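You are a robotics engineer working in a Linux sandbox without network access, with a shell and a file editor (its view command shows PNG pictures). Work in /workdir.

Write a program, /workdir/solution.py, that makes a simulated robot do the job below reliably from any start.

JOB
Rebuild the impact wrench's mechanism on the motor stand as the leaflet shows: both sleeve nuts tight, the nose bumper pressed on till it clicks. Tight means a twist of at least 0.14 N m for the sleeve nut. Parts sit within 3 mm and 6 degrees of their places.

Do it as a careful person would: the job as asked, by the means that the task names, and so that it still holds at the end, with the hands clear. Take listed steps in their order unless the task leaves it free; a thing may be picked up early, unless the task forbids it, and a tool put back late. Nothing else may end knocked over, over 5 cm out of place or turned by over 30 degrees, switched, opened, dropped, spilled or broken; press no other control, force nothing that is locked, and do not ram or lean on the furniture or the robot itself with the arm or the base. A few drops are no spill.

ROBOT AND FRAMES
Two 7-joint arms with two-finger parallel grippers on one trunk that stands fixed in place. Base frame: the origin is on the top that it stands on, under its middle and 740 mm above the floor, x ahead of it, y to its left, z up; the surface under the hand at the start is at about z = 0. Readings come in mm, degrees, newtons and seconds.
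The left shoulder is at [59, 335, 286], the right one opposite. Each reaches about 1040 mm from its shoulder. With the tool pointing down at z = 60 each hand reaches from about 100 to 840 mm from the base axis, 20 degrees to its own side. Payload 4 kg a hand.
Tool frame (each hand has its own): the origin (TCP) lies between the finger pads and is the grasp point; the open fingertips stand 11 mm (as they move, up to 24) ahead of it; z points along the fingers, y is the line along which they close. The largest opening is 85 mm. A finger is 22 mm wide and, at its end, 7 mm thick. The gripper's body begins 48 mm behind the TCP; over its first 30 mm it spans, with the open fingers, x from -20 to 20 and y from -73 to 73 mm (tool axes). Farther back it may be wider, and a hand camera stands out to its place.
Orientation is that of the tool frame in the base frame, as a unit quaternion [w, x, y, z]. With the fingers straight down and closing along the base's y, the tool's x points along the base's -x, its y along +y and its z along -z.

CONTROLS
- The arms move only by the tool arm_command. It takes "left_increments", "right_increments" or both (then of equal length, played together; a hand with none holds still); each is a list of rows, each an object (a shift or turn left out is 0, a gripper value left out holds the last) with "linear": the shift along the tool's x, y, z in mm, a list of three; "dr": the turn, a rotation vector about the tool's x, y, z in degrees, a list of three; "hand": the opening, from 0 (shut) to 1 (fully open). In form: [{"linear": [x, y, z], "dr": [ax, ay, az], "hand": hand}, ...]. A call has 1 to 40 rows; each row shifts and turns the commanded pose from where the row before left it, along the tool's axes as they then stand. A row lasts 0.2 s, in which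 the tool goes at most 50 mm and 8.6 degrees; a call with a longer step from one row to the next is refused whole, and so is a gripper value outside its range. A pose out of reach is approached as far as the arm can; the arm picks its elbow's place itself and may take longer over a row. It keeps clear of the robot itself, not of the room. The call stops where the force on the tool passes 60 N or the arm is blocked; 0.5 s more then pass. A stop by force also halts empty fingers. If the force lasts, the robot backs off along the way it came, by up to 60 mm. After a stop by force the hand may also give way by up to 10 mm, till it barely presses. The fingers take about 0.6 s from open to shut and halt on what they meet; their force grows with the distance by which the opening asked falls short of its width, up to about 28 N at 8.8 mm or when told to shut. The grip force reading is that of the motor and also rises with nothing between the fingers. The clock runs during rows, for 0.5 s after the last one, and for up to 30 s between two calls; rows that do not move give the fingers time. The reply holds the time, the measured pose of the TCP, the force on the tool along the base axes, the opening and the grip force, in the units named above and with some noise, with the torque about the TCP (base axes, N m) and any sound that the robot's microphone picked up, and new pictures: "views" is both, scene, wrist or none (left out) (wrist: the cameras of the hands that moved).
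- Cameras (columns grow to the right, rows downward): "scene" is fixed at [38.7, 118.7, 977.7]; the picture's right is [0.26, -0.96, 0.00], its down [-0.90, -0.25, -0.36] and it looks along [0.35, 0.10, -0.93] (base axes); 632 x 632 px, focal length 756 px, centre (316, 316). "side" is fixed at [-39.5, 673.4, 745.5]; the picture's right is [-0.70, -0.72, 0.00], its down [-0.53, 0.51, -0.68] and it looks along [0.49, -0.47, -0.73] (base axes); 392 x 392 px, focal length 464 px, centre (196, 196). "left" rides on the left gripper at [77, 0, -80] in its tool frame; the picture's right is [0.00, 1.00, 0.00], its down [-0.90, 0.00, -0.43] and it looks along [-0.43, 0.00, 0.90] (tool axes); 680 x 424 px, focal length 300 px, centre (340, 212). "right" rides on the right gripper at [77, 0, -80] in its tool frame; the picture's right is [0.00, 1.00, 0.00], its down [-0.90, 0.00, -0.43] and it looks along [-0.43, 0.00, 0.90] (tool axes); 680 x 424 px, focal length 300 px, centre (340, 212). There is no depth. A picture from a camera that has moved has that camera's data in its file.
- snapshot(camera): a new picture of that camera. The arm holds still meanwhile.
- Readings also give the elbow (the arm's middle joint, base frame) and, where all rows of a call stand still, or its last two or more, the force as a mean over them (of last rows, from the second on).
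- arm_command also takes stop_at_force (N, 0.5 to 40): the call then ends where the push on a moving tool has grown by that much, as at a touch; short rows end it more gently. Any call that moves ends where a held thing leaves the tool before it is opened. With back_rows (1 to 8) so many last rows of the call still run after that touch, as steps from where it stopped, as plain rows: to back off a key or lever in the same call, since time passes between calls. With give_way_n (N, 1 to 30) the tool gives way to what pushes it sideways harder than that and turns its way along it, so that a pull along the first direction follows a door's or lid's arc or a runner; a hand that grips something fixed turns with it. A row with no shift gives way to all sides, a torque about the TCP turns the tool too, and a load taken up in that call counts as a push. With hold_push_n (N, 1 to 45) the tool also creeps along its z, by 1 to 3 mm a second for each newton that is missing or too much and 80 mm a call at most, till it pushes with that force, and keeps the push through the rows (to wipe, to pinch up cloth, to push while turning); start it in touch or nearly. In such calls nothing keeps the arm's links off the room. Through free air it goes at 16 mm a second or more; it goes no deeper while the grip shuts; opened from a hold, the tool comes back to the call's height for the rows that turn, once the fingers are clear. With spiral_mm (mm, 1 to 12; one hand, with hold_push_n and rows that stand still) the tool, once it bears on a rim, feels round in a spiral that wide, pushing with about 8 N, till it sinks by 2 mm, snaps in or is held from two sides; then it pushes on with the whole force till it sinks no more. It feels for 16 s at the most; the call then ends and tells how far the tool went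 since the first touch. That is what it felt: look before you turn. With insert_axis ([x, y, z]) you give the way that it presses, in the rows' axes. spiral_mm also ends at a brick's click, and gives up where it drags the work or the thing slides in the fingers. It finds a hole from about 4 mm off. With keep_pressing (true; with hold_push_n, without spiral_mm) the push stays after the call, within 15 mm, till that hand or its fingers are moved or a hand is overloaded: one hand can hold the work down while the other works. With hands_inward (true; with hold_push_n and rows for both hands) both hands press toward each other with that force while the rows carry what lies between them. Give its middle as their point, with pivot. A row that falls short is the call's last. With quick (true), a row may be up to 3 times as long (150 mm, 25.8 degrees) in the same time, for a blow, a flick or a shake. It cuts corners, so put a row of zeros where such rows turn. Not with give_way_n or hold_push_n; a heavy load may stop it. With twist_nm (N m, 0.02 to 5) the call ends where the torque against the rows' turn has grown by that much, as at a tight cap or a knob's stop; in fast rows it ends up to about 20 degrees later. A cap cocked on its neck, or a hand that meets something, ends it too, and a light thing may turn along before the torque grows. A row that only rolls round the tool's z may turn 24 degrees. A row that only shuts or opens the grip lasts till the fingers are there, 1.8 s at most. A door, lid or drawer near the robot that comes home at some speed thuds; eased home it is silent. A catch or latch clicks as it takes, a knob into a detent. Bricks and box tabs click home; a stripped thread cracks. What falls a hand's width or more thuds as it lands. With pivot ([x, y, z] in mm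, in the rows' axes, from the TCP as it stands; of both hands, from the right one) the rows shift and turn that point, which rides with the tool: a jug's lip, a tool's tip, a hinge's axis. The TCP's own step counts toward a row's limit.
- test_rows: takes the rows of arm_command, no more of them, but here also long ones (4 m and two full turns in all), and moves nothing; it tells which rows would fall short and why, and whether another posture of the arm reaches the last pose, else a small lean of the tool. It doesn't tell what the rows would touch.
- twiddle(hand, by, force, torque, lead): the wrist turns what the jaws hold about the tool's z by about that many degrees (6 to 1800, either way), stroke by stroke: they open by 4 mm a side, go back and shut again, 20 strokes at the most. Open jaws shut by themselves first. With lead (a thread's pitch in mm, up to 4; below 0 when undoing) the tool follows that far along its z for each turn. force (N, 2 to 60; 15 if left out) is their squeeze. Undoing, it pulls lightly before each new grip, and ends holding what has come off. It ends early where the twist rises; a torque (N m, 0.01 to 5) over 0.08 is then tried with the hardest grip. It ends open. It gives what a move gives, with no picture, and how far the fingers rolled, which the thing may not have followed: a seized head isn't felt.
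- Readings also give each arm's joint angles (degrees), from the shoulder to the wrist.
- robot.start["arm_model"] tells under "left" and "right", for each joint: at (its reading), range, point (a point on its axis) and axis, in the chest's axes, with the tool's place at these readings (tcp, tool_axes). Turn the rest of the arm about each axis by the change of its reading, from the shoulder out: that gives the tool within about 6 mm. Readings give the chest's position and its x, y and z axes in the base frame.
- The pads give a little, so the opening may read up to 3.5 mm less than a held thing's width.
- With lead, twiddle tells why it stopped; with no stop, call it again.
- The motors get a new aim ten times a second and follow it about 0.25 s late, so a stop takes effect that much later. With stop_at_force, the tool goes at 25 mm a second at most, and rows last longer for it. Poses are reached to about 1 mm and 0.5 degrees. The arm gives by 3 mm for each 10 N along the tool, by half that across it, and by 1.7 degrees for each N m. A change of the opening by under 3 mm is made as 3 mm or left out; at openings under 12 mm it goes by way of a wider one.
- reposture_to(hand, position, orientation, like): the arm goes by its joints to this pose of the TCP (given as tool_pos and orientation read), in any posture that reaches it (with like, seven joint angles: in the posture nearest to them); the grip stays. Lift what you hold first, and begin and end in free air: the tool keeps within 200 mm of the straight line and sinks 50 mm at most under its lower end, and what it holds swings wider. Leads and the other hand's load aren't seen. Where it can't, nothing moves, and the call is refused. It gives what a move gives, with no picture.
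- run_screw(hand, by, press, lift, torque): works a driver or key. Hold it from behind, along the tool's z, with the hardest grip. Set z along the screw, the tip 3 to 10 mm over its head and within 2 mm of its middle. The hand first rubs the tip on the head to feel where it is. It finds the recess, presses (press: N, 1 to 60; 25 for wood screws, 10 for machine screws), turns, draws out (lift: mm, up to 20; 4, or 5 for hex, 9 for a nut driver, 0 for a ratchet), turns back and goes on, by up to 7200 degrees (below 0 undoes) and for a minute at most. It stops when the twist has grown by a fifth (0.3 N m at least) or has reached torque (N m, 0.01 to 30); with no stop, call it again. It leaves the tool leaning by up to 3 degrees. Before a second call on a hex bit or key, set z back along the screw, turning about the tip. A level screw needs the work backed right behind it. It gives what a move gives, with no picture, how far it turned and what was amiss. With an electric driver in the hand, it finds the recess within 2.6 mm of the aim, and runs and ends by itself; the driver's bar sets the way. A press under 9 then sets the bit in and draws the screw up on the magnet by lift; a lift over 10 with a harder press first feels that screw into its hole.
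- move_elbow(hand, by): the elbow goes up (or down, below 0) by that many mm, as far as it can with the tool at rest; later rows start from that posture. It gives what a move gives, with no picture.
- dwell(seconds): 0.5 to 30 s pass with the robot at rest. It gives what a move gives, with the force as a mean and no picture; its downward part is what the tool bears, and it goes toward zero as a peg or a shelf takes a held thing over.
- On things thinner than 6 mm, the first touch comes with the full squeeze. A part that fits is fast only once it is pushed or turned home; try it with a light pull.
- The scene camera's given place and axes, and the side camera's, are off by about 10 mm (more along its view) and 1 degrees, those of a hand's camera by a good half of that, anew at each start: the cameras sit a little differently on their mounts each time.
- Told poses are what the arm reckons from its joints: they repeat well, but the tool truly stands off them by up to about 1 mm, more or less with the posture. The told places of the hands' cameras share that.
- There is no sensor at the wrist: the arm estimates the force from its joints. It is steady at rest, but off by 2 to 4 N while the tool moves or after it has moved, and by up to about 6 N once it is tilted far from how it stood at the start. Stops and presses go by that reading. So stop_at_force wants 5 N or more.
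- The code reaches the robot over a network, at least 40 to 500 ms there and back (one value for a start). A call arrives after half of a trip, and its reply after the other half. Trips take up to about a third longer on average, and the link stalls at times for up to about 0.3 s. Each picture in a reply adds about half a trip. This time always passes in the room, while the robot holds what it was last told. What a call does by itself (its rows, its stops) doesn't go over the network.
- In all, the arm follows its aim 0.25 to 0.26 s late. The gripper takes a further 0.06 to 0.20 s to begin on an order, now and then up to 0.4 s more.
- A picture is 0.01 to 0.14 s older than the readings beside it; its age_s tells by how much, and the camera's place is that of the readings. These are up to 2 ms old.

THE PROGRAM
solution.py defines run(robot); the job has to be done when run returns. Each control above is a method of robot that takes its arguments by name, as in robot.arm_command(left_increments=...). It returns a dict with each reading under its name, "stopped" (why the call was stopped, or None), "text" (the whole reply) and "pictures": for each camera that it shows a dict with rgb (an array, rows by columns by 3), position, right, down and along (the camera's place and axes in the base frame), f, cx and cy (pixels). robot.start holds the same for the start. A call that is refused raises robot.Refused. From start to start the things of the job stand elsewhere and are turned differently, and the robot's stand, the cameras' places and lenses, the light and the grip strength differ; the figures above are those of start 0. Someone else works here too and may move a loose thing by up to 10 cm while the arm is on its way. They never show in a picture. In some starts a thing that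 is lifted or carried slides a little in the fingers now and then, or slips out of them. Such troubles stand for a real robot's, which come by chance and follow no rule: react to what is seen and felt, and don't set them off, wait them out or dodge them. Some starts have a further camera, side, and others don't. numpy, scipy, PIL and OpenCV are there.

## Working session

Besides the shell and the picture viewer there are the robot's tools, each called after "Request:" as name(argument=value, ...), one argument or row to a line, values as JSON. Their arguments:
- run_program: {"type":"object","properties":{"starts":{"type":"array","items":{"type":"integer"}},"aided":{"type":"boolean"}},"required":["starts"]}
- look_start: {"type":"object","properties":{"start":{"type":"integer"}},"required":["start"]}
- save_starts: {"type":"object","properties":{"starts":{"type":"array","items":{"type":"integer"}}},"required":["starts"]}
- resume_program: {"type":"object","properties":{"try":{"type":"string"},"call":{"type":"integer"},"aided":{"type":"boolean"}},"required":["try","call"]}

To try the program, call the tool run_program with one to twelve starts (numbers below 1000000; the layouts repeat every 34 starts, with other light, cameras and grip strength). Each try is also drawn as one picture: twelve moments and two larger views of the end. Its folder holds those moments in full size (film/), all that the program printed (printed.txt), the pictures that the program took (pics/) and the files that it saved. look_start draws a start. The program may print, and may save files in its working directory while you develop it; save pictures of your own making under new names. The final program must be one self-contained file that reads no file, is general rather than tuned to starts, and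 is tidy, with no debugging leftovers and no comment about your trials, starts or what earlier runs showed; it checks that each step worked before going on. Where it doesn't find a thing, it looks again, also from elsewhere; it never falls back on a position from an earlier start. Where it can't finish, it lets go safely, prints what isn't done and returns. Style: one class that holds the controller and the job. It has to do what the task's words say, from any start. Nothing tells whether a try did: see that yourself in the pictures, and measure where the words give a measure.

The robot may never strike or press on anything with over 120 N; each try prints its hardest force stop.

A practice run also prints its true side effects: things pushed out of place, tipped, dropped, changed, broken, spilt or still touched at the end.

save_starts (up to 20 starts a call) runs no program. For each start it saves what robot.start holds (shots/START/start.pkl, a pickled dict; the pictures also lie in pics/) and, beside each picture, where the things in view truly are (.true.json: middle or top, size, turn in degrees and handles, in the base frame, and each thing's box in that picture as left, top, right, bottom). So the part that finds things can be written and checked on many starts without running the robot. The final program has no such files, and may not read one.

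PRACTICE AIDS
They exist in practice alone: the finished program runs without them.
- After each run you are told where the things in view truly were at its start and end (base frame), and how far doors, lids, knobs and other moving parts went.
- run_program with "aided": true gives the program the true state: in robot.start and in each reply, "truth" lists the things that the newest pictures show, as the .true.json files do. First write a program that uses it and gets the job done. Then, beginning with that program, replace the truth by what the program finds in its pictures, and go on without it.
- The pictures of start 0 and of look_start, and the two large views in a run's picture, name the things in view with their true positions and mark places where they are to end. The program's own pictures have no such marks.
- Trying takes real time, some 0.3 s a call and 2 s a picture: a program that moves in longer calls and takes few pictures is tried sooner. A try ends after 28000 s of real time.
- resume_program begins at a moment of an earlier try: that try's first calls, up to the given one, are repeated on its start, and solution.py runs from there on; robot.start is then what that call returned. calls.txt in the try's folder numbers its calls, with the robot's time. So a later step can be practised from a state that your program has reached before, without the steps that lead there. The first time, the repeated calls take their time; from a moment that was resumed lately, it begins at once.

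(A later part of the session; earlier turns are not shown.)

```bash
cd /workdir; python3 build.py; cat build.py; cat src/dev_tail.py; free -g
```

```text
dev 1671 lines
import sys,glob,re
dev=len(sys.argv)<2 or sys.argv[1]!='final'
text=''.join(open(f).read() for f in sorted(glob.glob('/workdir/src/[1-9]_*.py')))
if dev: text+='\n\n'+open('/workdir/src/dev_tail.py').read()
else: text=''.join(l for l in text.splitlines(True) if not l.rstrip().endswith('#D'))
compile(text,'solution.py','exec')
open('/workdir/solution.py','w').write(text)
print('dev' if dev else 'final',text.count('\n'),'lines')
import pickle, time, traceback
np.set_printoptions(suppress=True, linewidth=200, precision=2)
LOG = open('log.txt', 'w')
COUNT = [0]


def log(*a):
    print(*a, file=LOG, flush=True)


def trace(job, control, a, aim):
    r, h = job.reading, job.hand
    rows = a.get(h + '_increments', [])
    opts = {k: v for k, v in a.items() if k not in (h + '_increments', 'hand', 'position', 'orientation', 'like')}
    log('   >', r['clock'], h[0], control[:7], len(rows), opts or '', job.tool()[:3, 3].round(1), '' if aim is None else difference(job.tool(), aim).round(1), 'F', r[h + '_ft_force'], 'Tz', r[h + '_wrist_torque'][2], 'w', r[h + '_width'], r[h + '_gripper_force'],
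        'j', [round(v) for v in r[h + '_joint angles']], (r['stopped'] or '').replace('; the commanded pose is now the measured one', '').replace('the force on the tool changed by as much as was asked; the commanded pose now lies on the row\'s line, as far along as the tool got', 'touch'), r.get('heard') or '')


def slim(view):
    return dict(rgb=np.uint8(view.image * 255 + .5), pose=view.pose, f=view.f, centre=view.centre, hand=view.hand, free=view.free.astype(bool))


def keep_views(name, views):
    COUNT[0] += 1
    pickle.dump([slim(v) for v in views], open(f'{COUNT[0]:03d}_{name}.pk', 'wb'))


def show(name, view, bodies, others=()):
    COUNT[0] += 1
    name = f'{COUNT[0]:03d}_{name}'
    log('  pic', name)
    edges = [project(view, apply(pose, visible_edges(shape, pose, view, others)[0])) for shape, pose in bodies]
    pickle.dump(dict(view=slim(view), edges=edges, poses=[p for _, p in bodies], others=[(s.blocks and [tuple(b) for b in s.blocks], p) for s, p in others]), open(name + '.pk', 'wb'))


TRUTH = [None]


def true_hold(job):
    if TRUTH[0]:
        pose = job.tool() @ job.hold
        c = apply(pose, job.held.kind.shape.middle)
        mine = [t for t in TRUTH[0] if job.held.kind.name in t['name']]
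        if mine:
            t = min(mine, key=lambda t: norm(np.array(t['centre']) - c))
            log('  true', (np.array(t['centre']) - c).round(1), 'tilt', t.get('tilt'), round(float(tilt_of(pose))), 'yaw', t.get('yaw'))


class Spy:
    def __init__(self, robot):
        self._r = robot

    def __getattr__(self, name):
        return getattr(self._r, name)

    def snapshot(self, **a):
        r = self._r.snapshot(**a)
        TRUTH[0] = r.get('truth')
        return r


_run = run


def run(robot):
    try:
        _run(Spy(robot))
    except Exception:
        log(traceback.format_exc())
        print(traceback.format_exc()[-600:])
               total        used        free      shared  buff/cache   available
Mem:               3           0           3           0           0           3
Swap:              0           0           0
```

Request:
run_program(
  starts=[30,31,33,57],
)

```text
start 30: the program ran to its end; ended at 1339 s after 500 calls; force stops 0; side effects: none; picture: runs/026_start30/film.png
truly, at the start (base frame, mm): motor stand middle [388.0, 153.0, 57.0], turned 106.0 degrees; sun gear middle [294.0, 240.0, 18.0], turned -5.0 degrees; planet gear middle [302.0, 413.0, 18.0], turned 37.0 degrees; planet gear middle [306.0, 373.0, 18.0], turned 11.0 degrees; planet gear middle [355.0, 517.0, 18.0], turned 152.0 degrees; ring gear middle [358.0, 309.0, 18.0], turned -90.0 degrees; cam shaft middle [381.0, 403.0, 43.0], turned -158.0 degrees; spring seat middle [220.0, 431.0, 16.0], turned 64.0 degrees; hammer spring middle [486.0, 306.0, 23.0], turned -49.0 degrees; impact hammer middle [458.0, 375.0, 26.0], turned -127.0 degrees; square drive anvil middle [197.0, 106.0, 25.0], turned 97.0 degrees; bronze bushing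 middle [301.0, -4.0, 18.0], turned -67.0 degrees; hammer case middle [446.0, -26.0, 60.0], turned -90.0 degrees; sleeve nut middle [358.0, 24.0, 55.0], turned -90.0 degrees; sleeve nut middle [358.0, -46.0, 55.0], turned -90.0 degrees; nose bumper middle [270.0, -114.0, 19.0], turned 67.0 degrees
truly, at the end (base frame, mm): motor stand middle [388.0, 153.0, 57.0], turned 106.0 degrees; sun gear middle [389.0, 153.0, 88.0], turned 90.0 degrees; planet gear middle [375.0, 149.0, 88.0], turned -59.0 degrees; planet gear middle [399.0, 143.0, 88.0], turned 17.0 degrees; planet gear middle [392.0, 167.0, 88.0], turned -72.0 degrees; ring gear middle [388.0, 152.0, 88.0], turned -104.0 degrees; cam shaft middle [388.0, 153.0, 125.0], turned -134.0 degrees; spring seat middle [388.0, 153.0, 106.0], turned 60.0 degrees; hammer spring middle [388.0, 153.0, 115.0], turned -79.0 degrees; impact hammer middle [389.0, 153.0, 140.0], turned -78.0 degrees; square drive anvil middle [388.0, 153.0, 172.0], turned -73.0 degrees; bronze bushing middle [388.0, 153.0, 161.0], turned 19.0 degrees; hammer case middle [388.0, 153.0, 130.0], turned -74.0 degrees; sleeve nut middle [401.0, 109.0, 131.0], turned 171.0 degrees; sleeve nut middle [375.0, 197.0, 131.0], turned -8.0 degrees; nose bumper middle [388.0, 153.0, 173.0], turned 172.0 degrees
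spring seat: the fingers closed on something else
hammer spring: it slid in the fingers
hammer spring: it slipped out of the fingers
Done.

start 31: the program ran to its end; ended at 1414 s after 536 calls; force stops 0; side effects: none; picture: runs/026_start31/film.png
truly, at the start (base frame, mm): motor stand middle [360.0, 139.0, 57.0], turned 151.0 degrees; sun gear middle [311.0, 435.0, 18.0], turned 162.0 degrees; planet gear middle [309.0, 330.0, 18.0], turned 59.0 degrees; planet gear middle [301.0, 266.0, 18.0], turned -61.0 degrees; planet gear middle [131.0, 401.0, 6.0], turned 122.0 degrees; ring gear middle [433.0, 315.0, 18.0], turned 104.0 degrees; cam shaft middle [358.0, 399.0, 43.0], turned -90.0 degrees; spring seat middle [349.0, 529.0, 16.0], turned -149.0 degrees; hammer spring middle [497.0, 132.0, 23.0], turned -100.0 degrees; impact hammer middle [426.0, 399.0, 26.0], turned 20.0 degrees; square drive anvil middle [214.0, 130.0, 33.0], turned -80.0 degrees; bronze bushing middle [183.0, 49.0, 6.0], turned -161.0 degrees; hammer case middle [473.0, -26.0, 60.0], turned -88.0 degrees; sleeve nut middle [358.0, 24.0, 55.0], turned -90.0 degrees; sleeve nut middle [358.0, -46.0, 55.0], turned -90.0 degrees; nose bumper middle [152.0, -64.0, 7.0], turned -15.0 degrees
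truly, at the end (base frame, mm): motor stand middle [360.0, 139.0, 57.0], turned 151.0 degrees; sun gear middle [360.0, 140.0, 88.0], turned 164.0 degrees; planet gear middle [375.0, 140.0, 88.0], turned -9.0 degrees; planet gear middle [353.0, 127.0, 88.0], turned 73.0 degrees; planet gear middle [353.0, 152.0, 88.0], turned 134.0 degrees; ring gear middle [361.0, 139.0, 88.0], turned -10.0 degrees; cam shaft middle [360.0, 140.0, 125.0], turned 151.0 degrees; spring seat middle [361.0, 140.0, 106.0], turned -63.0 degrees; hammer spring middle [361.0, 141.0, 115.0], turned 11.0 degrees; impact hammer middle [361.0, 140.0, 140.0], turned -30.0 degrees; square drive anvil middle [360.0, 139.0, 172.0], turned -29.0 degrees; bronze bushing middle [360.0, 139.0, 161.0], turned 50.0 degrees; hammer case middle [360.0, 139.0, 130.0], turned 151.0 degrees; sleeve nut middle [400.0, 117.0, 131.0], turned -142.0 degrees; sleeve nut middle [320.0, 162.0, 131.0], turned -21.0 degrees; nose bumper middle [360.0, 139.0, 173.0], turned 150.0 degrees
Done.

start 33: the program ran to its end; ended at 1404 s after 519 calls; force stops 0; side effects: none; picture: runs/026_start33/film.png
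truly, at the start (base frame, mm): motor stand middle [398.0, -66.0, 57.0], turned 13.0 degrees; sun gear middle [78.0, 151.0, 6.0], turned 65.0 degrees; planet gear middle [308.0, 65.0, 18.0], turned 65.0 degrees; planet gear middle [304.0, 185.0, 18.0], turned 32.0 degrees; planet gear middle [362.0, 283.0, 18.0], turned -136.0 degrees; ring gear middle [358.0, 109.0, 18.0], turned -90.0 degrees; cam shaft middle [494.0, 45.0, 43.0], turned -179.0 degrees; spring seat middle [219.0, 171.0, 15.0], turned -38.0 degrees; hammer spring middle [480.0, 101.0, 23.0], turned 113.0 degrees; impact hammer middle [368.0, 182.0, 26.0], turned -117.0 degrees; square drive anvil middle [275.0, -389.0, 37.0], turned -68.0 degrees; bronze bushing middle [240.0, -137.0, 18.0], turned 16.0 degrees; hammer case middle [446.0, -226.0, 60.0], turned -90.0 degrees; sleeve nut middle [358.0, -176.0, 55.0], turned -90.0 degrees; sleeve nut middle [358.0, -246.0, 55.0], turned -90.0 degrees; nose bumper middle [354.0, -322.0, 19.0], turned -24.0 degrees
truly, at the end (base frame, mm): motor stand middle [398.0, -66.0, 57.0], turned 13.0 degrees; sun gear middle [398.0, -66.0, 88.0], turned -21.0 degrees; planet gear middle [395.0, -52.0, 88.0], turned 81.0 degrees; planet gear middle [388.0, -76.0, 88.0], turned 178.0 degrees; planet gear middle [412.0, -70.0, 88.0], turned 117.0 degrees; ring gear middle [399.0, -66.0, 88.0], turned -22.0 degrees; cam shaft middle [398.0, -66.0, 125.0], turned 133.0 degrees; spring seat middle [398.0, -66.0, 106.0], turned -86.0 degrees; hammer spring middle [398.0, -65.0, 115.0], turned 41.0 degrees; impact hammer middle [398.0, -66.0, 140.0], turned -168.0 degrees; square drive anvil middle [398.0, -66.0, 172.0], turned 14.0 degrees; bronze bushing middle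 [399.0, -66.0, 161.0], turned 133.0 degrees; hammer case middle [398.0, -66.0, 130.0], turned -167.0 degrees; sleeve nut middle [353.0, -77.0, 131.0], turned 58.0 degrees; sleeve nut middle [443.0, -56.0, 131.0], turned -43.0 degrees; nose bumper middle [398.0, -66.0, 173.0], turned 143.0 degrees
bronze bushing: the fingers closed on something else
Done.

start 57: the program ran to its end; ended at 1606 s after 578 calls; force stops 0; side effects: none; picture: runs/026_start57/film.png
truly, at the start (base frame, mm): motor stand middle [381.0, -36.0, 57.0], turned -90.0 degrees; sun gear middle [163.0, 143.0, 6.0], turned 178.0 degrees; planet gear middle [267.0, 190.0, 18.0], turned 72.0 degrees; planet gear middle [370.0, 339.0, 6.0], turned 22.0 degrees; planet gear middle [340.0, 333.0, 8.0], turned -1.0 degrees; ring gear middle [405.0, 114.0, 18.0], turned 173.0 degrees; cam shaft middle [442.0, 214.0, 43.0], turned 153.0 degrees; spring seat middle [84.0, 139.0, 7.0], turned -94.0 degrees; hammer spring middle [479.0, -68.0, 23.0], turned -158.0 degrees; impact hammer middle [474.0, 58.0, 26.0], turned 87.0 degrees; square drive anvil middle [289.0, -79.0, 37.0], turned 32.0 degrees; bronze bushing middle [299.0, -142.0, 18.0], turned 180.0 degrees; hammer case middle [446.0, -226.0, 60.0], turned -90.0 degrees; sleeve nut middle [358.0, -176.0, 55.0], turned -90.0 degrees; sleeve nut middle [358.0, -246.0, 55.0], turned -90.0 degrees; nose bumper middle [220.0, -350.0, 16.0], turned 165.0 degrees
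truly, at the end (base frame, mm): motor stand middle [381.0, -36.0, 57.0], turned -90.0 degrees; sun gear middle [381.0, -36.0, 88.0], turned 107.0 degrees; planet gear middle [396.0, -36.0, 88.0], turned -18.0 degrees; planet gear middle [374.0, -23.0, 88.0], turned -26.0 degrees; planet gear middle [374.0, -48.0, 88.0], turned 23.0 degrees; ring gear middle [382.0, -36.0, 88.0], turned 118.0 degrees; cam shaft middle [381.0, -35.0, 125.0], turned 30.0 degrees; spring seat middle [381.0, -35.0, 106.0], turned -119.0 degrees; hammer spring middle [381.0, -35.0, 115.0], turned 166.0 degrees; impact hammer middle [381.0, -35.0, 140.0], turned -89.0 degrees; square drive anvil middle [381.0, -36.0, 172.0], turned -90.0 degrees; bronze bushing middle [382.0, -36.0, 161.0], turned 164.0 degrees; hammer case middle [382.0, -36.0, 130.0], turned 90.0 degrees; sleeve nut middle [381.0, 10.0, 131.0], turned -92.0 degrees; sleeve nut middle [381.0, -82.0, 131.0], turned -81.0 degrees; nose bumper middle [382.0, -36.0, 173.0], turned -62.0 degrees
planet gear: it slipped out of the fingers
impact hammer: it is no longer where it was
sleeve nut: it slipped out of the fingers
sleeve nut: it slipped out of the fingers
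Done.
```

```bash
cd /workdir; cat dev/ctx.sh; dev/ctx.sh 026_start30 'closed on something' 12 3 | cut -c1-220; echo; dev/ctx.sh 026_start33 'closed on something' 12 3 | cut -c1-220; ls runs/026_start30 | head -5; cat runs/026_start30/printed.txt | tail
```

```text
#!/bin/bash
# ctx.sh RUN PATTERN BEFORE AFTER
grep -v "  pic \|^  not\|^found.* 1\.[0-9]*$" /workdir/runs/$1/log.txt | grep -m${5:-1} -B$3 -A$4 "$2" | sed -e 's/ \[[-0-9. ]*\] F/ F/' -e 's/; the commanded.*//' -e 's/  */ /g' -e 's/arm_com/c/' -e "s/{'stop_at_force': 7}/feel/" -e 's/ j \[[-0-9, ]*\]//' | cut -c1-190
travel [224.15 464.56 154.71] 155 False
 > 428.4 l c 12 [224. 464.4 154.9] F [-1.5, -0.9, 1.3] Tz -0.06 w 20.9 0.0 
found spring seat [221.7 430.1 14.8] 27 0.73
plan spring seat left False pitch 40 pick 15 w 19.8 31.8 merit 2.0
 > 438.1 l c 3 [224.2 464.4 154.9] F [-1.4, -0.9, 1.3] Tz -0.07 w 31.9 0.0 
travel [232.31 442.59 98.51] 155 False
 > 441.4 l c 12 [232.4 442.8 154.4] F [-1.3, 0.7, -0.2] Tz 0.04 w 31.9 0.1 
 > 442.8 l c 3 [231.8 442.6 98. ] F [-1.5, 1.8, 0.9] Tz 0.21 w 31.9 0.0 
sight spring seat [-0.01 0.37 0.18 -0.76 -0.27 -0.94] 0.61 0.61
 > 445.0 l c 3 [224.5 438. 61.6] F [-1.8, 0.3, 0.1] Tz 0.13 w 31.9 0.1 
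 > 447.5 l c 8 feel [219.7 434. 41.2] F [-3.1, 0.4, 1.9] Tz 0.2 w 31.9 0.3 
 > 449.8 l c 3 [220.5 434.5 44.5] F [-1.7, 0.2, 12.0] Tz -0.1 w 0.0 30.9 
!!! the fingers closed on something else 
 > 452.1 l c 3 [220.6 434.7 44.7] F [-2.4, -0.6, 0.7] Tz -0.03 w 26.7 0.0 
 > 454.2 l c 6 [229.1 442.2 84.9] F [-1.7, 1.4, -1.7] Tz -0.03 w 26.7 0.0 
travel [231.08 430.69 158.46] 158 False

 > 771.6 l repostu 0 [329.7 329.5 380. ] F [0.8, -0.7, 0.3] Tz -0.21 w 25.2 0.0 
 > 774.7 l repostu 0 [420.5 324.8 910.2] F [-1.4, 1.2, 2.2] Tz -0.37 w 25.2 0.0 
 > 777.8 r repostu 0 [ 329.5 -330.1 380.1] F [0.9, 0.5, 0.5] Tz 0.2 w 25.2 0.0 
 > 779.5 r c 3 [ 330. -329.9 380. ] F [0.6, 0.4, 0.6] Tz 0.09 w 38.0 0.0 
travel [ 239.6 -137.05 99.76] 380 False
 > 781.8 r c 7 [ 239.5 -137.2 379.9] F [-0.3, -0.7, 0.0] Tz 0.06 w 38.0 0.0 
 > 784.9 r c 11 [ 239.7 -136.8 174.4] F [0.5, -0.2, -0.9] Tz 0.27 w 38.0 0.1 
 > 786.8 r c 4 [ 238.9 -137.4 99.2] F [-1.0, -0.3, -0.5] Tz 0.1 w 38.0 0.1 
sight bronze bushing [-0.05 0.37 0. -0. -0. 0.01] 0.87 0.87
 > 788.9 r c 3 [ 239.7 -137. 61.3] F [-1.6, 1.0, -0.8] Tz 0.22 w 38.0 0.1 
 > 791.5 r c 8 feel [ 239.6 -136.7 39.8] F [-2.1, 0.0, 0.4] Tz 0.29 w 38.0 0.0 
 > 793.4 r c 3 [ 239.8 -136.7 40. ] F [-2.1, 0.1, 0.3] Tz 0.27 w 0.0 30.5 
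!!! the fingers closed on something else 
 > 795.2 r c 3 [ 239.8 -136.7 39.9] F [-2.1, 0.0, 0.4] Tz 0.28 w 32.8 0.0 
 > 797.1 r c 5 [ 239.1 -136.7 85.2] F [-0.1, 0.9, -0.4] Tz -0.03 w 32.8 0.2 
travel [ 211. -116.69 154.71] 155 False
001_survey.pk
002_sight.pk
003_hand.pk
004_hand.pk
005_stand.pk
spring seat: the fingers closed on something else
hammer spring: it slid in the fingers
hammer spring: it slipped out of the fingers
Done.
```

```bash
cd /workdir; dev/ctx.sh 026_start33 'closed on something' 0 22 | grep -v '^ >' | cut -c1-220; echo; grep -n "spring seat\|!!!" runs/026_start30/log.txt | cut -c1-160; grep "^found" runs/026_start33/log.txt | cut -c1-100
```

```text
!!! the fingers closed on something else 
travel [ 211. -116.69 154.71] 155 False
travel [ 259.54 -108.14 154.71] 155 False
travel [ 268.1 -156.67 154.71] 155 False
travel [ 207.97 -151.41 154.71] 155 True
plan bronze bushing right True pitch 0 pick 0 w 26 38 merit 7.4
travel [ 308.63 -206.48 99.77] 155 False
sight bronze bushing [ 0.24 -0.19 0.01 0. 0. -0.04] 0.88 0.88

51:found spring seat [220.2 429.8  16.5] 38 0.7
316:===== spring seat
329:found spring seat [221.7 430.1  14.8] 27 0.73
330:plan spring seat left False pitch 40 pick 15 w 19.8 31.8 merit 2.0
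335:sight spring seat [-0.01  0.37  0.18 -0.76 -0.27 -0.94] 0.61 0.61
340:!!! the fingers closed on something else 
355:found spring seat [208.8 427.4  12.6] 19 0.95
356:plan spring seat left False pitch 40 pick 21 w 37 49 merit 9.2
361:sight spring seat [ 0.47  0.06  0.27  0.3  -0.57  0.21] 0.71 0.71
379:plan spring seat left True pitch 0 pick 0 w 20 32 merit 8.5
384:sight spring seat [2.03 0.11 0.01 0.   0.   0.24] 1.2 1.2
434:!!! it slid in the fingers 
436:!!! it slipped out of the fingers 
found motor stand [397.9 -66.1  55.5] 0 1.31
found ring gear [357.9 108.9  18.1] 0 1.3
found hammer spring [480.3 100.8  22.3] 0 1.26
found bronze bushing [ 239.6 -137.1   17.5] 0 1.22
found nose bumper [ 353.3 -322.3   18.2] 0 1.16
found planet gear [307.9  65.   18. ] 0 1.12
found planet gear [362.  283.3  18. ] 0 1.1
found sleeve nut [ 357.8 -176.1   55. ] 0 1.09
found planet gear [304.1 185.1  18. ] 0 1.06
found hammer case [ 445.5 -226.1   60. ] 0 0.98
found sun gear [ 78.2 151.4   6. ] 0 0.97
found impact hammer [367.5 182.1  26.5] 0 0.96
found sleeve nut [ 357.3 -245.5   55. ] 0 0.88
found cam shaft [493.8  44.7  43. ] 0 0.82
found spring seat [218.9 171.2  14.6] 27 0.74
found anvil [ 274.2 -389.1   36.5] 0 0.68
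found spring seat [218.2 171.3  14.6] 30 1.0
found anvil [ 274.9 -388.8   36.5] 0 0.7
found bronze bushing [ 308.6 -206.5   17.5] 0 1.17
```

Request:
run_program(
  starts=[60,62,34,36],
)

```text
start 60: the program ran to its end; ended at 2154 s after 871 calls; force stops 0; side effects: shop shirt was pushed out of place; picture: runs/027_start60/film.png
truly, at the start (base frame, mm): motor stand middle [367.0, 33.0, 57.0], turned 1.0 degrees; sun gear middle [293.0, 240.0, 18.0], turned -96.0 degrees; planet gear middle [299.0, 149.0, 18.0], turned -161.0 degrees; planet gear middle [213.0, 258.0, 6.0], turned -141.0 degrees; planet gear middle [323.0, 354.0, 18.0], turned -62.0 degrees; ring gear middle [394.0, 203.0, 18.0], turned -174.0 degrees; cam shaft middle [388.0, 281.0, 43.0], turned 15.0 degrees; spring seat middle [382.0, 438.0, 13.0], turned 99.0 degrees; hammer spring middle [445.0, 144.0, 23.0], turned 91.0 degrees; impact hammer middle [490.0, 284.0, 26.0], turned -83.0 degrees; square drive anvil middle [365.0, -330.0, 11.0], turned 8.0 degrees; bronze bushing middle [303.0, -153.0, 18.0], turned -70.0 degrees; hammer case middle [435.0, -118.0, 60.0], turned 71.0 degrees; sleeve nut middle [358.0, -76.0, 55.0], turned -90.0 degrees; sleeve nut middle [358.0, -146.0, 55.0], turned -90.0 degrees; nose bumper middle [116.0, -42.0, 7.0], turned 177.0 degrees
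truly, at the end (base frame, mm): motor stand middle [367.0, 33.0, 57.0], turned 1.0 degrees; ring gear middle [367.0, 32.0, 88.0], turned 103.0 degrees; cam shaft middle [366.0, 33.0, 125.0], turned 1.0 degrees; spring seat middle [366.0, 32.0, 106.0], turned -71.0 degrees; hammer spring middle [366.0, 32.0, 115.0], turned -119.0 degrees; impact hammer middle [366.0, 33.0, 140.0], turned -178.0 degrees; square drive anvil middle [356.0, -238.0, 44.0], turned 161.0 degrees; bronze bushing middle [303.0, -153.0, 18.0], turned -70.0 degrees; hammer case middle [435.0, -118.0, 60.0], turned 71.0 degrees; sleeve nut middle [358.0, -76.0, 55.0], turned -90.0 degrees; sleeve nut middle [358.0, -146.0, 55.0], turned -90.0 degrees; nose bumper middle [116.0, -42.0, 7.0], turned 177.0 degrees
anvil: stopped in row 8 (right hand): the arm was blocked (upper arm on something outside); the commanded pose is now the measured one
anvil: stopped in row 9 (right hand): the arm was blocked (upper arm on something outside); the commanded pose is now the measured one
anvil: stopped in row 9 (right hand): the arm was blocked (upper arm on something outside); the commanded pose is now the measured one
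anvil: stopped in row 1 (right hand): the arm was blocked (upper arm on something outside); the commanded pose is now the measured one
anvil: stopped in row 9 (right hand): the arm was blocked (upper arm on something outside); the commanded pose is now the measured one
anvil: stopped in row 1 (right hand): the arm was blocked (upper arm on something outside); the commanded pose is now the measured one
anvil: it is no longer where it was
not found: anvil
Not put on: anvil, bronze bushing, hammer case, sleeve nut, sleeve nut, nose bumper

start 62: the program ran to its end; ended at 1348 s after 519 calls; force stops 0; side effects: none; picture: runs/027_start62/film.png
truly, at the start (base frame, mm): motor stand middle [401.0, 192.0, 57.0], turned 110.0 degrees; sun gear middle [273.0, 421.0, 18.0], turned -176.0 degrees; planet gear middle [345.0, 517.0, 18.0], turned 80.0 degrees; planet gear middle [300.0, 230.0, 18.0], turned 148.0 degrees; planet gear middle [303.0, 482.0, 18.0], turned -110.0 degrees; ring gear middle [366.0, 324.0, 18.0], turned -173.0 degrees; cam shaft middle [345.0, 414.0, 43.0], turned 7.0 degrees; spring seat middle [215.0, 374.0, 14.0], turned 124.0 degrees; hammer spring middle [488.0, 313.0, 23.0], turned -41.0 degrees; impact hammer middle [494.0, 411.0, 26.0], turned -175.0 degrees; square drive anvil middle [288.0, 126.0, 37.0], turned 44.0 degrees; bronze bushing middle [283.0, 61.0, 18.0], turned 125.0 degrees; hammer case middle [446.0, -26.0, 60.0], turned -90.0 degrees; sleeve nut middle [358.0, 24.0, 55.0], turned -90.0 degrees; sleeve nut middle [358.0, -46.0, 55.0], turned -90.0 degrees; nose bumper middle [151.0, 127.0, 7.0], turned 127.0 degrees
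truly, at the end (base frame, mm): motor stand middle [401.0, 192.0, 57.0], turned 110.0 degrees; sun gear middle [400.0, 192.0, 88.0], turned -102.0 degrees; planet gear middle [403.0, 206.0, 88.0], turned 23.0 degrees; planet gear middle [387.0, 187.0, 88.0], turned 151.0 degrees; planet gear middle [411.0, 183.0, 88.0], turned -79.0 degrees; ring gear middle [401.0, 192.0, 88.0], turned -148.0 degrees; cam shaft middle [400.0, 192.0, 125.0], turned 111.0 degrees; spring seat middle [400.0, 192.0, 106.0], turned -139.0 degrees; hammer spring middle [400.0, 192.0, 115.0], turned 153.0 degrees; impact hammer middle [401.0, 192.0, 140.0], turned 112.0 degrees; square drive anvil middle [401.0, 192.0, 172.0], turned -69.0 degrees; bronze bushing middle [401.0, 193.0, 161.0], turned -134.0 degrees; hammer case middle [401.0, 193.0, 130.0], turned 110.0 degrees; sleeve nut middle [417.0, 149.0, 131.0], turned -4.0 degrees; sleeve nut middle [385.0, 235.0, 131.0], turned 171.0 degrees; nose bumper middle [401.0, 193.0, 173.0], turned -137.0 degrees
sun gear: it slipped out of the fingers
sleeve nut: it slipped out of the fingers
Done.

start 34: the program ran to its end; ended at 1339 s after 548 calls; force stops 0; side effects: none; picture: runs/027_start34/film.png
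truly, at the start (base frame, mm): motor stand middle [369.0, 150.0, 57.0], turned 170.0 degrees; sun gear middle [279.0, 449.0, 18.0], turned 45.0 degrees; planet gear middle [146.0, 383.0, 6.0], turned -17.0 degrees; planet gear middle [295.0, 245.0, 18.0], turned -115.0 degrees; planet gear middle [238.0, 343.0, 18.0], turned 1.0 degrees; ring gear middle [360.0, 290.0, 18.0], turned 136.0 degrees; cam shaft middle [399.0, 377.0, 43.0], turned 25.0 degrees; spring seat middle [264.0, 394.0, 19.0], turned -150.0 degrees; hammer spring middle [466.0, 340.0, 23.0], turned -104.0 degrees; impact hammer middle [533.0, 419.0, 14.0], turned -106.0 degrees; square drive anvil middle [238.0, -116.0, 37.0], turned -170.0 degrees; bronze bushing middle [213.0, -4.0, 13.0], turned -95.0 degrees; hammer case middle [446.0, -26.0, 60.0], turned -90.0 degrees; sleeve nut middle [358.0, 24.0, 55.0], turned -90.0 degrees; sleeve nut middle [358.0, -46.0, 55.0], turned -90.0 degrees; nose bumper middle [305.0, -7.0, 19.0], turned -138.0 degrees
truly, at the end (base frame, mm): motor stand middle [369.0, 150.0, 57.0], turned 169.0 degrees; planet gear middle [358.0, 159.0, 88.0], turned -149.0 degrees; planet gear middle [383.0, 155.0, 88.0], turned 130.0 degrees; ring gear middle [369.0, 150.0, 88.0], turned -113.0 degrees; cam shaft middle [369.0, 150.0, 125.0], turned 49.0 degrees; spring seat middle [368.0, 150.0, 106.0], turned -146.0 degrees; hammer spring middle [368.0, 149.0, 115.0], turned -156.0 degrees; impact hammer middle [368.0, 150.0, 140.0], turned 168.0 degrees; square drive anvil middle [369.0, 150.0, 172.0], turned -7.0 degrees; bronze bushing middle [369.0, 150.0, 161.0], turned -76.0 degrees; hammer case middle [368.0, 150.0, 130.0], turned -11.0 degrees; sleeve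 nut middle [414.0, 141.0, 131.0], turned -142.0 degrees; sleeve nut middle [324.0, 158.0, 131.0], turned 84.0 degrees; nose bumper middle [368.0, 150.0, 173.0], turned -114.0 degrees
planet gear: the fingers closed on something else
spring seat: it slipped out of the fingers
hammer case: it slipped out of the fingers
Done.

start 36: the program ran to its end; ended at 1390 s after 553 calls; force stops 0; side effects: none; picture: runs/027_start36/film.png
truly, at the start (base frame, mm): motor stand middle [381.0, -36.0, 57.0], turned -90.0 degrees; sun gear middle [131.0, 153.0, 6.0], turned -12.0 degrees; planet gear middle [260.0, 185.0, 18.0], turned -147.0 degrees; planet gear middle [305.0, 302.0, 18.0], turned 21.0 degrees; planet gear middle [296.0, 24.0, 18.0], turned -132.0 degrees; ring gear middle [487.0, 0.0, 18.0], turned 175.0 degrees; cam shaft middle [334.0, 203.0, 43.0], turned 149.0 degrees; spring seat middle [241.0, 133.0, 19.0], turned -135.0 degrees; hammer spring middle [489.0, -117.0, 23.0], turned -41.0 degrees; impact hammer middle [341.0, 122.0, 26.0], turned 73.0 degrees; square drive anvil middle [299.0, -382.0, 37.0], turned -128.0 degrees; bronze bushing middle [155.0, -197.0, 6.0], turned 21.0 degrees; hammer case middle [466.0, -229.0, 60.0], turned -90.0 degrees; sleeve nut middle [358.0, -176.0, 55.0], turned -90.0 degrees; sleeve nut middle [358.0, -246.0, 55.0], turned -90.0 degrees; nose bumper middle [282.0, -86.0, 19.0], turned 128.0 degrees
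truly, at the end (base frame, mm): motor stand middle [381.0, -36.0, 57.0], turned -90.0 degrees; planet gear middle [374.0, -24.0, 88.0], turned -128.0 degrees; planet gear middle [374.0, -49.0, 88.0], turned -19.0 degrees; planet gear middle [395.0, -36.0, 88.0], turned 56.0 degrees; ring gear middle [382.0, -37.0, 88.0], turned 90.0 degrees; cam shaft middle [382.0, -36.0, 125.0], turned 150.0 degrees; spring seat middle [382.0, -36.0, 106.0], turned 169.0 degrees; hammer spring middle [382.0, -35.0, 115.0], turned -102.0 degrees; impact hammer middle [382.0, -36.0, 140.0], turned 91.0 degrees; square drive anvil middle [381.0, -36.0, 172.0], turned -91.0 degrees; bronze bushing middle [381.0, -36.0, 161.0], turned 82.0 degrees; hammer case middle [381.0, -36.0, 130.0], turned -90.0 degrees; sleeve nut middle [381.0, 10.0, 131.0], turned -17.0 degrees; sleeve nut middle [381.0, -82.0, 131.0], turned -176.0 degrees; nose bumper middle [381.0, -36.0, 173.0], turned 77.0 degrees
hammer case: row 1 steps farther than a row can; nothing moved
hammer case: it slipped out of the fingers
hammer case: it slipped out of the fingers
Done.
```

```bash
cd /workdir; grep -v "  pic \|^  not" runs/027_start60/log.txt | awk '/===== anvil/{f=1} f' | sed -e 's/ \[[-0-9. ]*\] F/ F/' -e 's/; the commanded.*//' -e 's/  */ /g' -e 's/arm_com/c/' -e "s/{'stop_at_force': 7}/feel/" | cut -c1-200 | grep -v "repostu" | head -90
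```

```text
===== anvil
 > 603.6 l c 4 [366.2 33.8 300.2] F [0.0, 0.8, -0.6] Tz -0.1 w 53.2 0.1 j [46, 17, 3, 88, -1, 76, -84] 
travel [ 333.57 -290.66 154.71] 380 False
 > 622.3 r c 8 [ 333.6 -290.7 380.3] F [-0.3, -1.9, -0.6] Tz -0.11 w 85.2 0.1 j [10, -5, 2, 98, 0, 87, 142] 
 > 624.4 r c 6 [ 333.2 -290.7 267.3] F [0.0, 0.4, 1.5] Tz 0.08 w 85.2 0.0 j [10, -2, 2, 116, 0, 66, 142] 
 > 626.5 r c 6 [ 333.3 -290.6 154. ] F [-0.5, 0.9, 2.2] Tz 0.04 w 85.2 0.1 j [9, 9, 1, 129, 0, 41, 142] 
travel [ 363.76 -273.24 154.71] 155 False
 > 630.0 r c 8 [ 364.2 -273.3 154.4] F [-1.5, -0.4, 0.6] Tz -0.16 w 85.2 0.0 j [18, 13, 10, 124, -3, 43, 83] 
travel [ 398.61 -308.09 154.71] 155 False
 > 634.1 r c 12 [ 398.9 -308.3 154.6] F [-0.5, 0.6, 0.4] Tz -0.22 w 85.2 0.1 j [26, 17, 28, 120, -11, 45, 9] 
travel [ 363.76 -342.94 154.71] 155 False
 > 638.3 r c 12 [ 363.4 -343.1 154.6] F [0.2, 0.1, 0.6] Tz -0.06 w 85.2 0.1 j [41, 17, 54, 126, -19, 45, -65] 
 > 640.0 r move_el 0 {'by': 100} [ 363.5 -343.1 154.5] F [0.2, 0.2, 1.1] Tz -0.09 w 85.2 0.0 j [31, 14, 41, 126, -14, 44, -71] 
travel [ 234.79 -411.33 158.46] 178 False
 > 646.0 r c 1 [ 364. -343.7 178.5] F [0.5, 1.8, -0.7] Tz -0.26 w 85.2 0.1 j [33, 11, 42, 124, -10, 48, -75] 
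 > 649.9 r c 14 [ 234.7 -412.1 178.2] F [0.7, -0.5, -0.1] Tz -0.11 w 85.2 0.0 j [37, 10, 64, 131, -3, 58, -151] 
 > 651.1 r move_el 0 {'by': 100} [ 235. -411.9 178.3] F [0.7, -0.5, -0.1] Tz -0.11 w 85.2 0.0 j [37, 10, 64, 130, -3, 59, -151] 
 > 652.5 r c 1 [ 234. -411.9 158.2] F [-0.9, 0.4, 0.9] Tz 0.01 w 85.2 0.1 j [34, 14, 62, 133, -7, 54, -146] 
travel [ 258.74 -358.8 208.88] 209 True
 > 654.7 r c 2 [ 234.7 -411.7 208.9] F [-0.6, -0.8, -0.5] Tz -0.24 w 85.2 0.1 j [43, 3, 65, 127, 3, 65, -159] 
 > 659.6 r c 20 [ 249.9 -378.4 208.9] F [-1.0, 0.0, 0.2] Tz 0.02 w 85.2 0.0 j [62, -14, 64, 132, 14, 61, -37] 
 > 663.2 r c 8 [ 254.8 -371.6 209.3] F [1.1, 0.1, 0.9] Tz 0.12 w 85.2 0.1 j [74, -23, 63, 133, 24, 63, -1] stopped in row 8 (right hand): the arm was blocked (upper arm on something outside) 
!!! stopped in row 8 (right hand): the arm was blocked (upper arm on something outside)
 > 665.4 r c 6 [ 256.9 -370.9 254.8] F [-0.3, 1.1, 0.4] Tz -0.19 w 85.2 0.1 j [70, -26, 54, 127, 22, 73, -1] 
travel [ 334.05 -287.05 154.71] 254 False
 > 666.5 r c 1 [ 260.4 -367.7 254.4] F [-0.5, 0.7, 0.6] Tz -0.1 w 85.2 0.2 j [73, -26, 56, 126, 23, 74, 3] 
elbow 51.61091017646709 234.76712916183288
 > 669.5 r move_el 0 {'by': 100} [ 261. -365.9 254.4] F [0.6, 0.4, 0.5] Tz -0.06 w 85.2 0.1 j [21, -11, 24, 126, 6, 67, 32] 
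 > 672.6 r c 11 [ 311. -311.4 254.1] F [-1.4, 0.7, -0.8] Tz -0.23 w 85.2 0.1 j [34, -5, 27, 121, 3, 64, 106] 
 > 674.6 r c 5 [ 334.3 -286.9 253.9] F [-0.5, -0.7, 0.6] Tz -0.03 w 85.2 0.0 j [36, -1, 27, 118, 1, 63, 141] 
 > 676.5 r c 5 [ 334.1 -287.3 154.7] F [-0.8, 0.6, 2.4] Tz -0.15 w 85.2 0.0 j [32, 10, 26, 130, -7, 42, 150] 
travel [ 364.23 -269.62 154.71] 155 False
 > 679.8 r c 8 [ 364.3 -268.9 155.2] F [-0.9, -0.2, 0.3] Tz -0.16 w 85.2 0.1 j [42, 15, 37, 125, -13, 44, 94] 
 > 681.2 r move_el 0 {'by': 100} [ 364.2 -269.2 155.2] F [-1.0, -0.7, 0.0] Tz -0.13 w 85.2 0.0 j [42, 15, 37, 125, -13, 44, 94] 
travel [ 399.08 -304.47 154.71] 155 False
 > 685.2 r c 12 [ 398.9 -304.4 154.9] F [-0.6, 1.6, 0.8] Tz 0.01 w 85.2 0.1 j [49, 24, 60, 120, -27, 50, 27] 
 > 687.1 r move_el 0 {'by': 100} [ 399.2 -304.4 155. ] F [-0.2, 0.2, 0.7] Tz -0.13 w 85.2 0.0 j [36, 19, 40, 120, -17, 46, 15] 
travel [ 364.23 -339.32 154.71] 155 False
 > 691.1 r c 12 [ 364.3 -339.2 154.6] F [-0.5, 0.2, 0.6] Tz 0.02 w 85.2 0.0 j [50, 21, 66, 126, -26, 48, -56] 
 > 693.1 r move_el 0 {'by': 100} [ 364.5 -339.2 154.7] F [-1.7, 0.8, 0.4] Tz -0.09 w 85.2 0.0 j [34, 15, 43, 126, -15, 44, -70] 
 > 700.0 r c 4 [ 363.4 -339.6 270.5] F [-0.3, 0.3, 0.2] Tz -0.23 w 85.2 0.0 j [40, 1, 44, 113, -1, 66, -86] 
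 > 763.4 r c 1 [ 355.1 -280.1 300.1] F [0.1, 0.4, -1.0] Tz -0.16 w 85.2 0.0 j [3, 0, 6, 109, -12, 73, 102] 
found bronze bushing [ 302.3 -152.7 17.4] 0 1.25
found hammer case [ 433.8 -117.4 60. ] 0 0.98
found sleeve nut [ 356.9 -145.7 55. ] 0 0.98
found sleeve nut [357.5 -76. 55. ] 0 0.98
found nose bumper [115.3 -41.5 6.2] 0 0.95
 > 856.2 l c 1 [354.9 279.5 300. ] F [0.1, 0.2, -1.8] Tz -0.1 w 53.2 0.0 j [2, 0, 5, 109, -12, 72, 102] 
travel [ 333.66 -287.56 154.71] 380 False
 > 867.1 r c 8 [ 334. -287.4 380.2] F [0.0, -0.5, 0.4] Tz -0.11 w 85.2 0.1 j [9, -5, 1, 98, 0, 87, 142] 
 > 869.2 r c 6 [ 334.2 -287.4 267.3] F [0.4, 0.7, 0.9] Tz 0.05 w 85.2 0.0 j [9, -1, 1, 116, 0, 66, 141] 
 > 871.3 r c 6 [ 333.9 -287.5 153.9] F [-0.3, 0.7, 0.1] Tz 0.01 w 85.2 0.1 j [9, 10, 0, 129, 0, 41, 142] 
travel [ 363.85 -270.13 154.71] 155 False
 > 874.5 r c 8 [ 364.5 -270.1 154.4] F [-1.0, 0.2, 0.9] Tz -0.13 w 85.2 0.1 j [18, 13, 9, 124, -3, 43, 82] 
travel [ 398.7 -304.98 154.71] 155 False
 > 878.6 r c 12 [ 398.5 -305.4 154.6] F [-1.7, 0.3, 0.4] Tz -0.14 w 85.2 0.2 j [27, 17, 29, 120, -12, 45, 9] 
travel [ 363.85 -339.83 154.71] 155 False
 > 882.6 r c 12 [ 363.2 -340.7 154.7] F [-0.8, 1.9, 0.3] Tz -0.18 w 85.2 0.1 j [41, 16, 54, 126, -19, 45, -65] 
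 > 884.2 r move_el 0 {'by': 100} [ 363.5 -340.4 154.3] F [0.5, 0.8, 0.2] Tz -0.13 w 85.2 0.0 j [31, 14, 40, 126, -13, 44, -72] 
travel [ 230.51 -411.44 158.46] 178 False
 > 890.3 r c 1 [ 364.3 -340.9 178.3] F [1.4, 1.3, -1.8] Tz -0.16 w 85.2 0.0 j [33, 11, 41, 124, -10, 48, -76] 
 > 894.0 r c 14 [ 230.4 -412. 178. ] F [1.8, 0.4, 2.0] Tz -0.07 w 85.2 0.0 j [37, 9, 62, 132, -1, 58, -153] 
 > 895.3 r move_el 0 {'by': 100} [ 230.5 -411.7 177.9] F [0.4, 1.4, 0.6] Tz -0.02 w 85.2 0.1 j [37, 9, 62, 132, -1, 58, -153] 
 > 896.6 r c 1 [ 230.3 -411.4 158.7] F [-1.0, -0.6, 0.3] Tz -0.07 w 85.2 0.2 j [34, 13, 61, 134, -5, 54, -148] 
travel [ 254.46 -358.91 208.88] 209 True
 > 898.9 r c 2 [ 230.8 -411.8 208.4] F [-0.1, -0.1, -0.4] Tz -0.15 w 85.2 0.1 j [42, 2, 63, 128, 4, 65, -161] 
 > 903.8 r c 20 [ 245.9 -379.1 208.5] F [-0.8, 1.0, 0.4] Tz -0.07 w 85.2 0.1 j [65, -16, 65, 132, 17, 62, -40] 
elbow 119.61091017646709 232.41580661661226
 > 905.3 r move_el 0 {'by': 100} [ 246.1 -379.2 208.6] F [-0.3, 0.0, 0.4] Tz -0.13 w 85.2 0.1 j [58, -13, 61, 132, 14, 60, -36] 
 > 909.0 r c 9 [ 250.4 -370.1 208.5] F [-0.2, 1.1, -0.1] Tz 0.09 w 85.2 0.0 j [73, -24, 61, 134, 24, 62, 5] stopped in row 9 (right hand): the arm was blocked (upper arm on something outside) 
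!!! stopped in row 9 (right hand): the arm was blocked (upper arm on something outside)
 > 910.9 r c 5 [ 251.7 -368.8 253.5] F [1.1, 0.8, -2.1] Tz -0.31 w 85.2 0.2 j [68, -26, 52, 128, 22, 73, 4] 
travel [ 333.76 -287.49 154.71] 253 False
 > 912.1 r c 1 [ 256.2 -365.2 253.5] F [-1.3, 0.2, 1.1] Tz -0.03 w 85.2 0.0 j [72, -26, 54, 127, 23, 73, 9] 
elbow 51.71091017646705 235.0624763723207
 > 915.0 r move_el 0 {'by': 100} [ 257.3 -363.7 253.7] F [0.2, 0.8, -1.3] Tz -0.09 w 85.2 0.1 j [19, -12, 22, 126, 6, 66, 38] 
 > 918.4 r c 11 [ 313.8 -307.4 253.8] F [-0.9, 1.8, 1.3] Tz -0.02 w 85.2 0.1 j [32, -4, 25, 120, 2, 64, 112] 
 > 920.2 r c 4 [ 333.8 -287.2 253.4] F [-1.2, -0.3, 0.2] Tz -0.03 w 85.2 0.1 j [34, -1, 25, 118, 0, 63, 141] 
 > 922.1 r c 5 [ 334. -287.6 154.6] F [-0.3, 0.2, 0.3] Tz -0.08 w 85.2 0.0 j [30, 10, 24, 130, -6, 42, 148] 
travel [ 363.94 -270.06 154.71] 155 False
 > 925.4 r c 8 [ 364.5 -269.9 155. ] F [-1.8, 0.1, 0.5] Tz 0.0 w 85.2 0.0 j [40, 15, 35, 125, -12, 44, 92] 
 > 926.5 r move_el 0 {'by': 100} [ 364.3 -270. 155. ] F [-2.3, 0.4, 0.5] Tz 0.0 w 85.2 0.0 j [40, 14, 35, 125, -12, 44, 93] 
travel [ 398.79 -304.91 154.71] 155 False
 > 930.7 r c 12 [ 399.2 -304.8 154.8] F [-0.2, 2.1, 0.3] Tz -0.05 w 85.2 0.1 j [48, 23, 57, 120, -26, 49, 25] 
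 > 932.9 r move_el 0 {'by': 100} [ 399.5 -304.8 154.9] F [0.2, 1.2, 1.2] Tz -0.19 w 85.2 0.0 j [29, 18, 31, 120, -13, 45, 10] 
travel [ 363.94 -339.76 154.71] 155 False
 > 937.0 r c 12 [ 363.8 -340. 155.1] F [0.4, 1.1, 0.5] Tz -0.14 w 85.2 0.0 j [42, 17, 54, 126, -19, 45, -65] 
 > 938.7 r move_el 0 {'by': 100} [ 364. -340.2 155. ] F [-0.6, 0.9, 0.8] Tz 0.0 w 85.2 0.0 j [32, 14, 41, 126, -14, 44, -72] 
 > 946.0 r c 4 [ 363.7 -340.5 270.7] F [-1.2, 1.0, -0.8] Tz -0.16 w 85.2 0.1 j [38, 1, 42, 113, -1, 66, -86] 
 > 1009.5 r c 1 [ 355.2 -280. 300.4] F [-1.0, 0.3, -0.2] Tz -0.33 w 85.2 0.0 j [3, 0, 6, 109, -12, 73, 102] 
```

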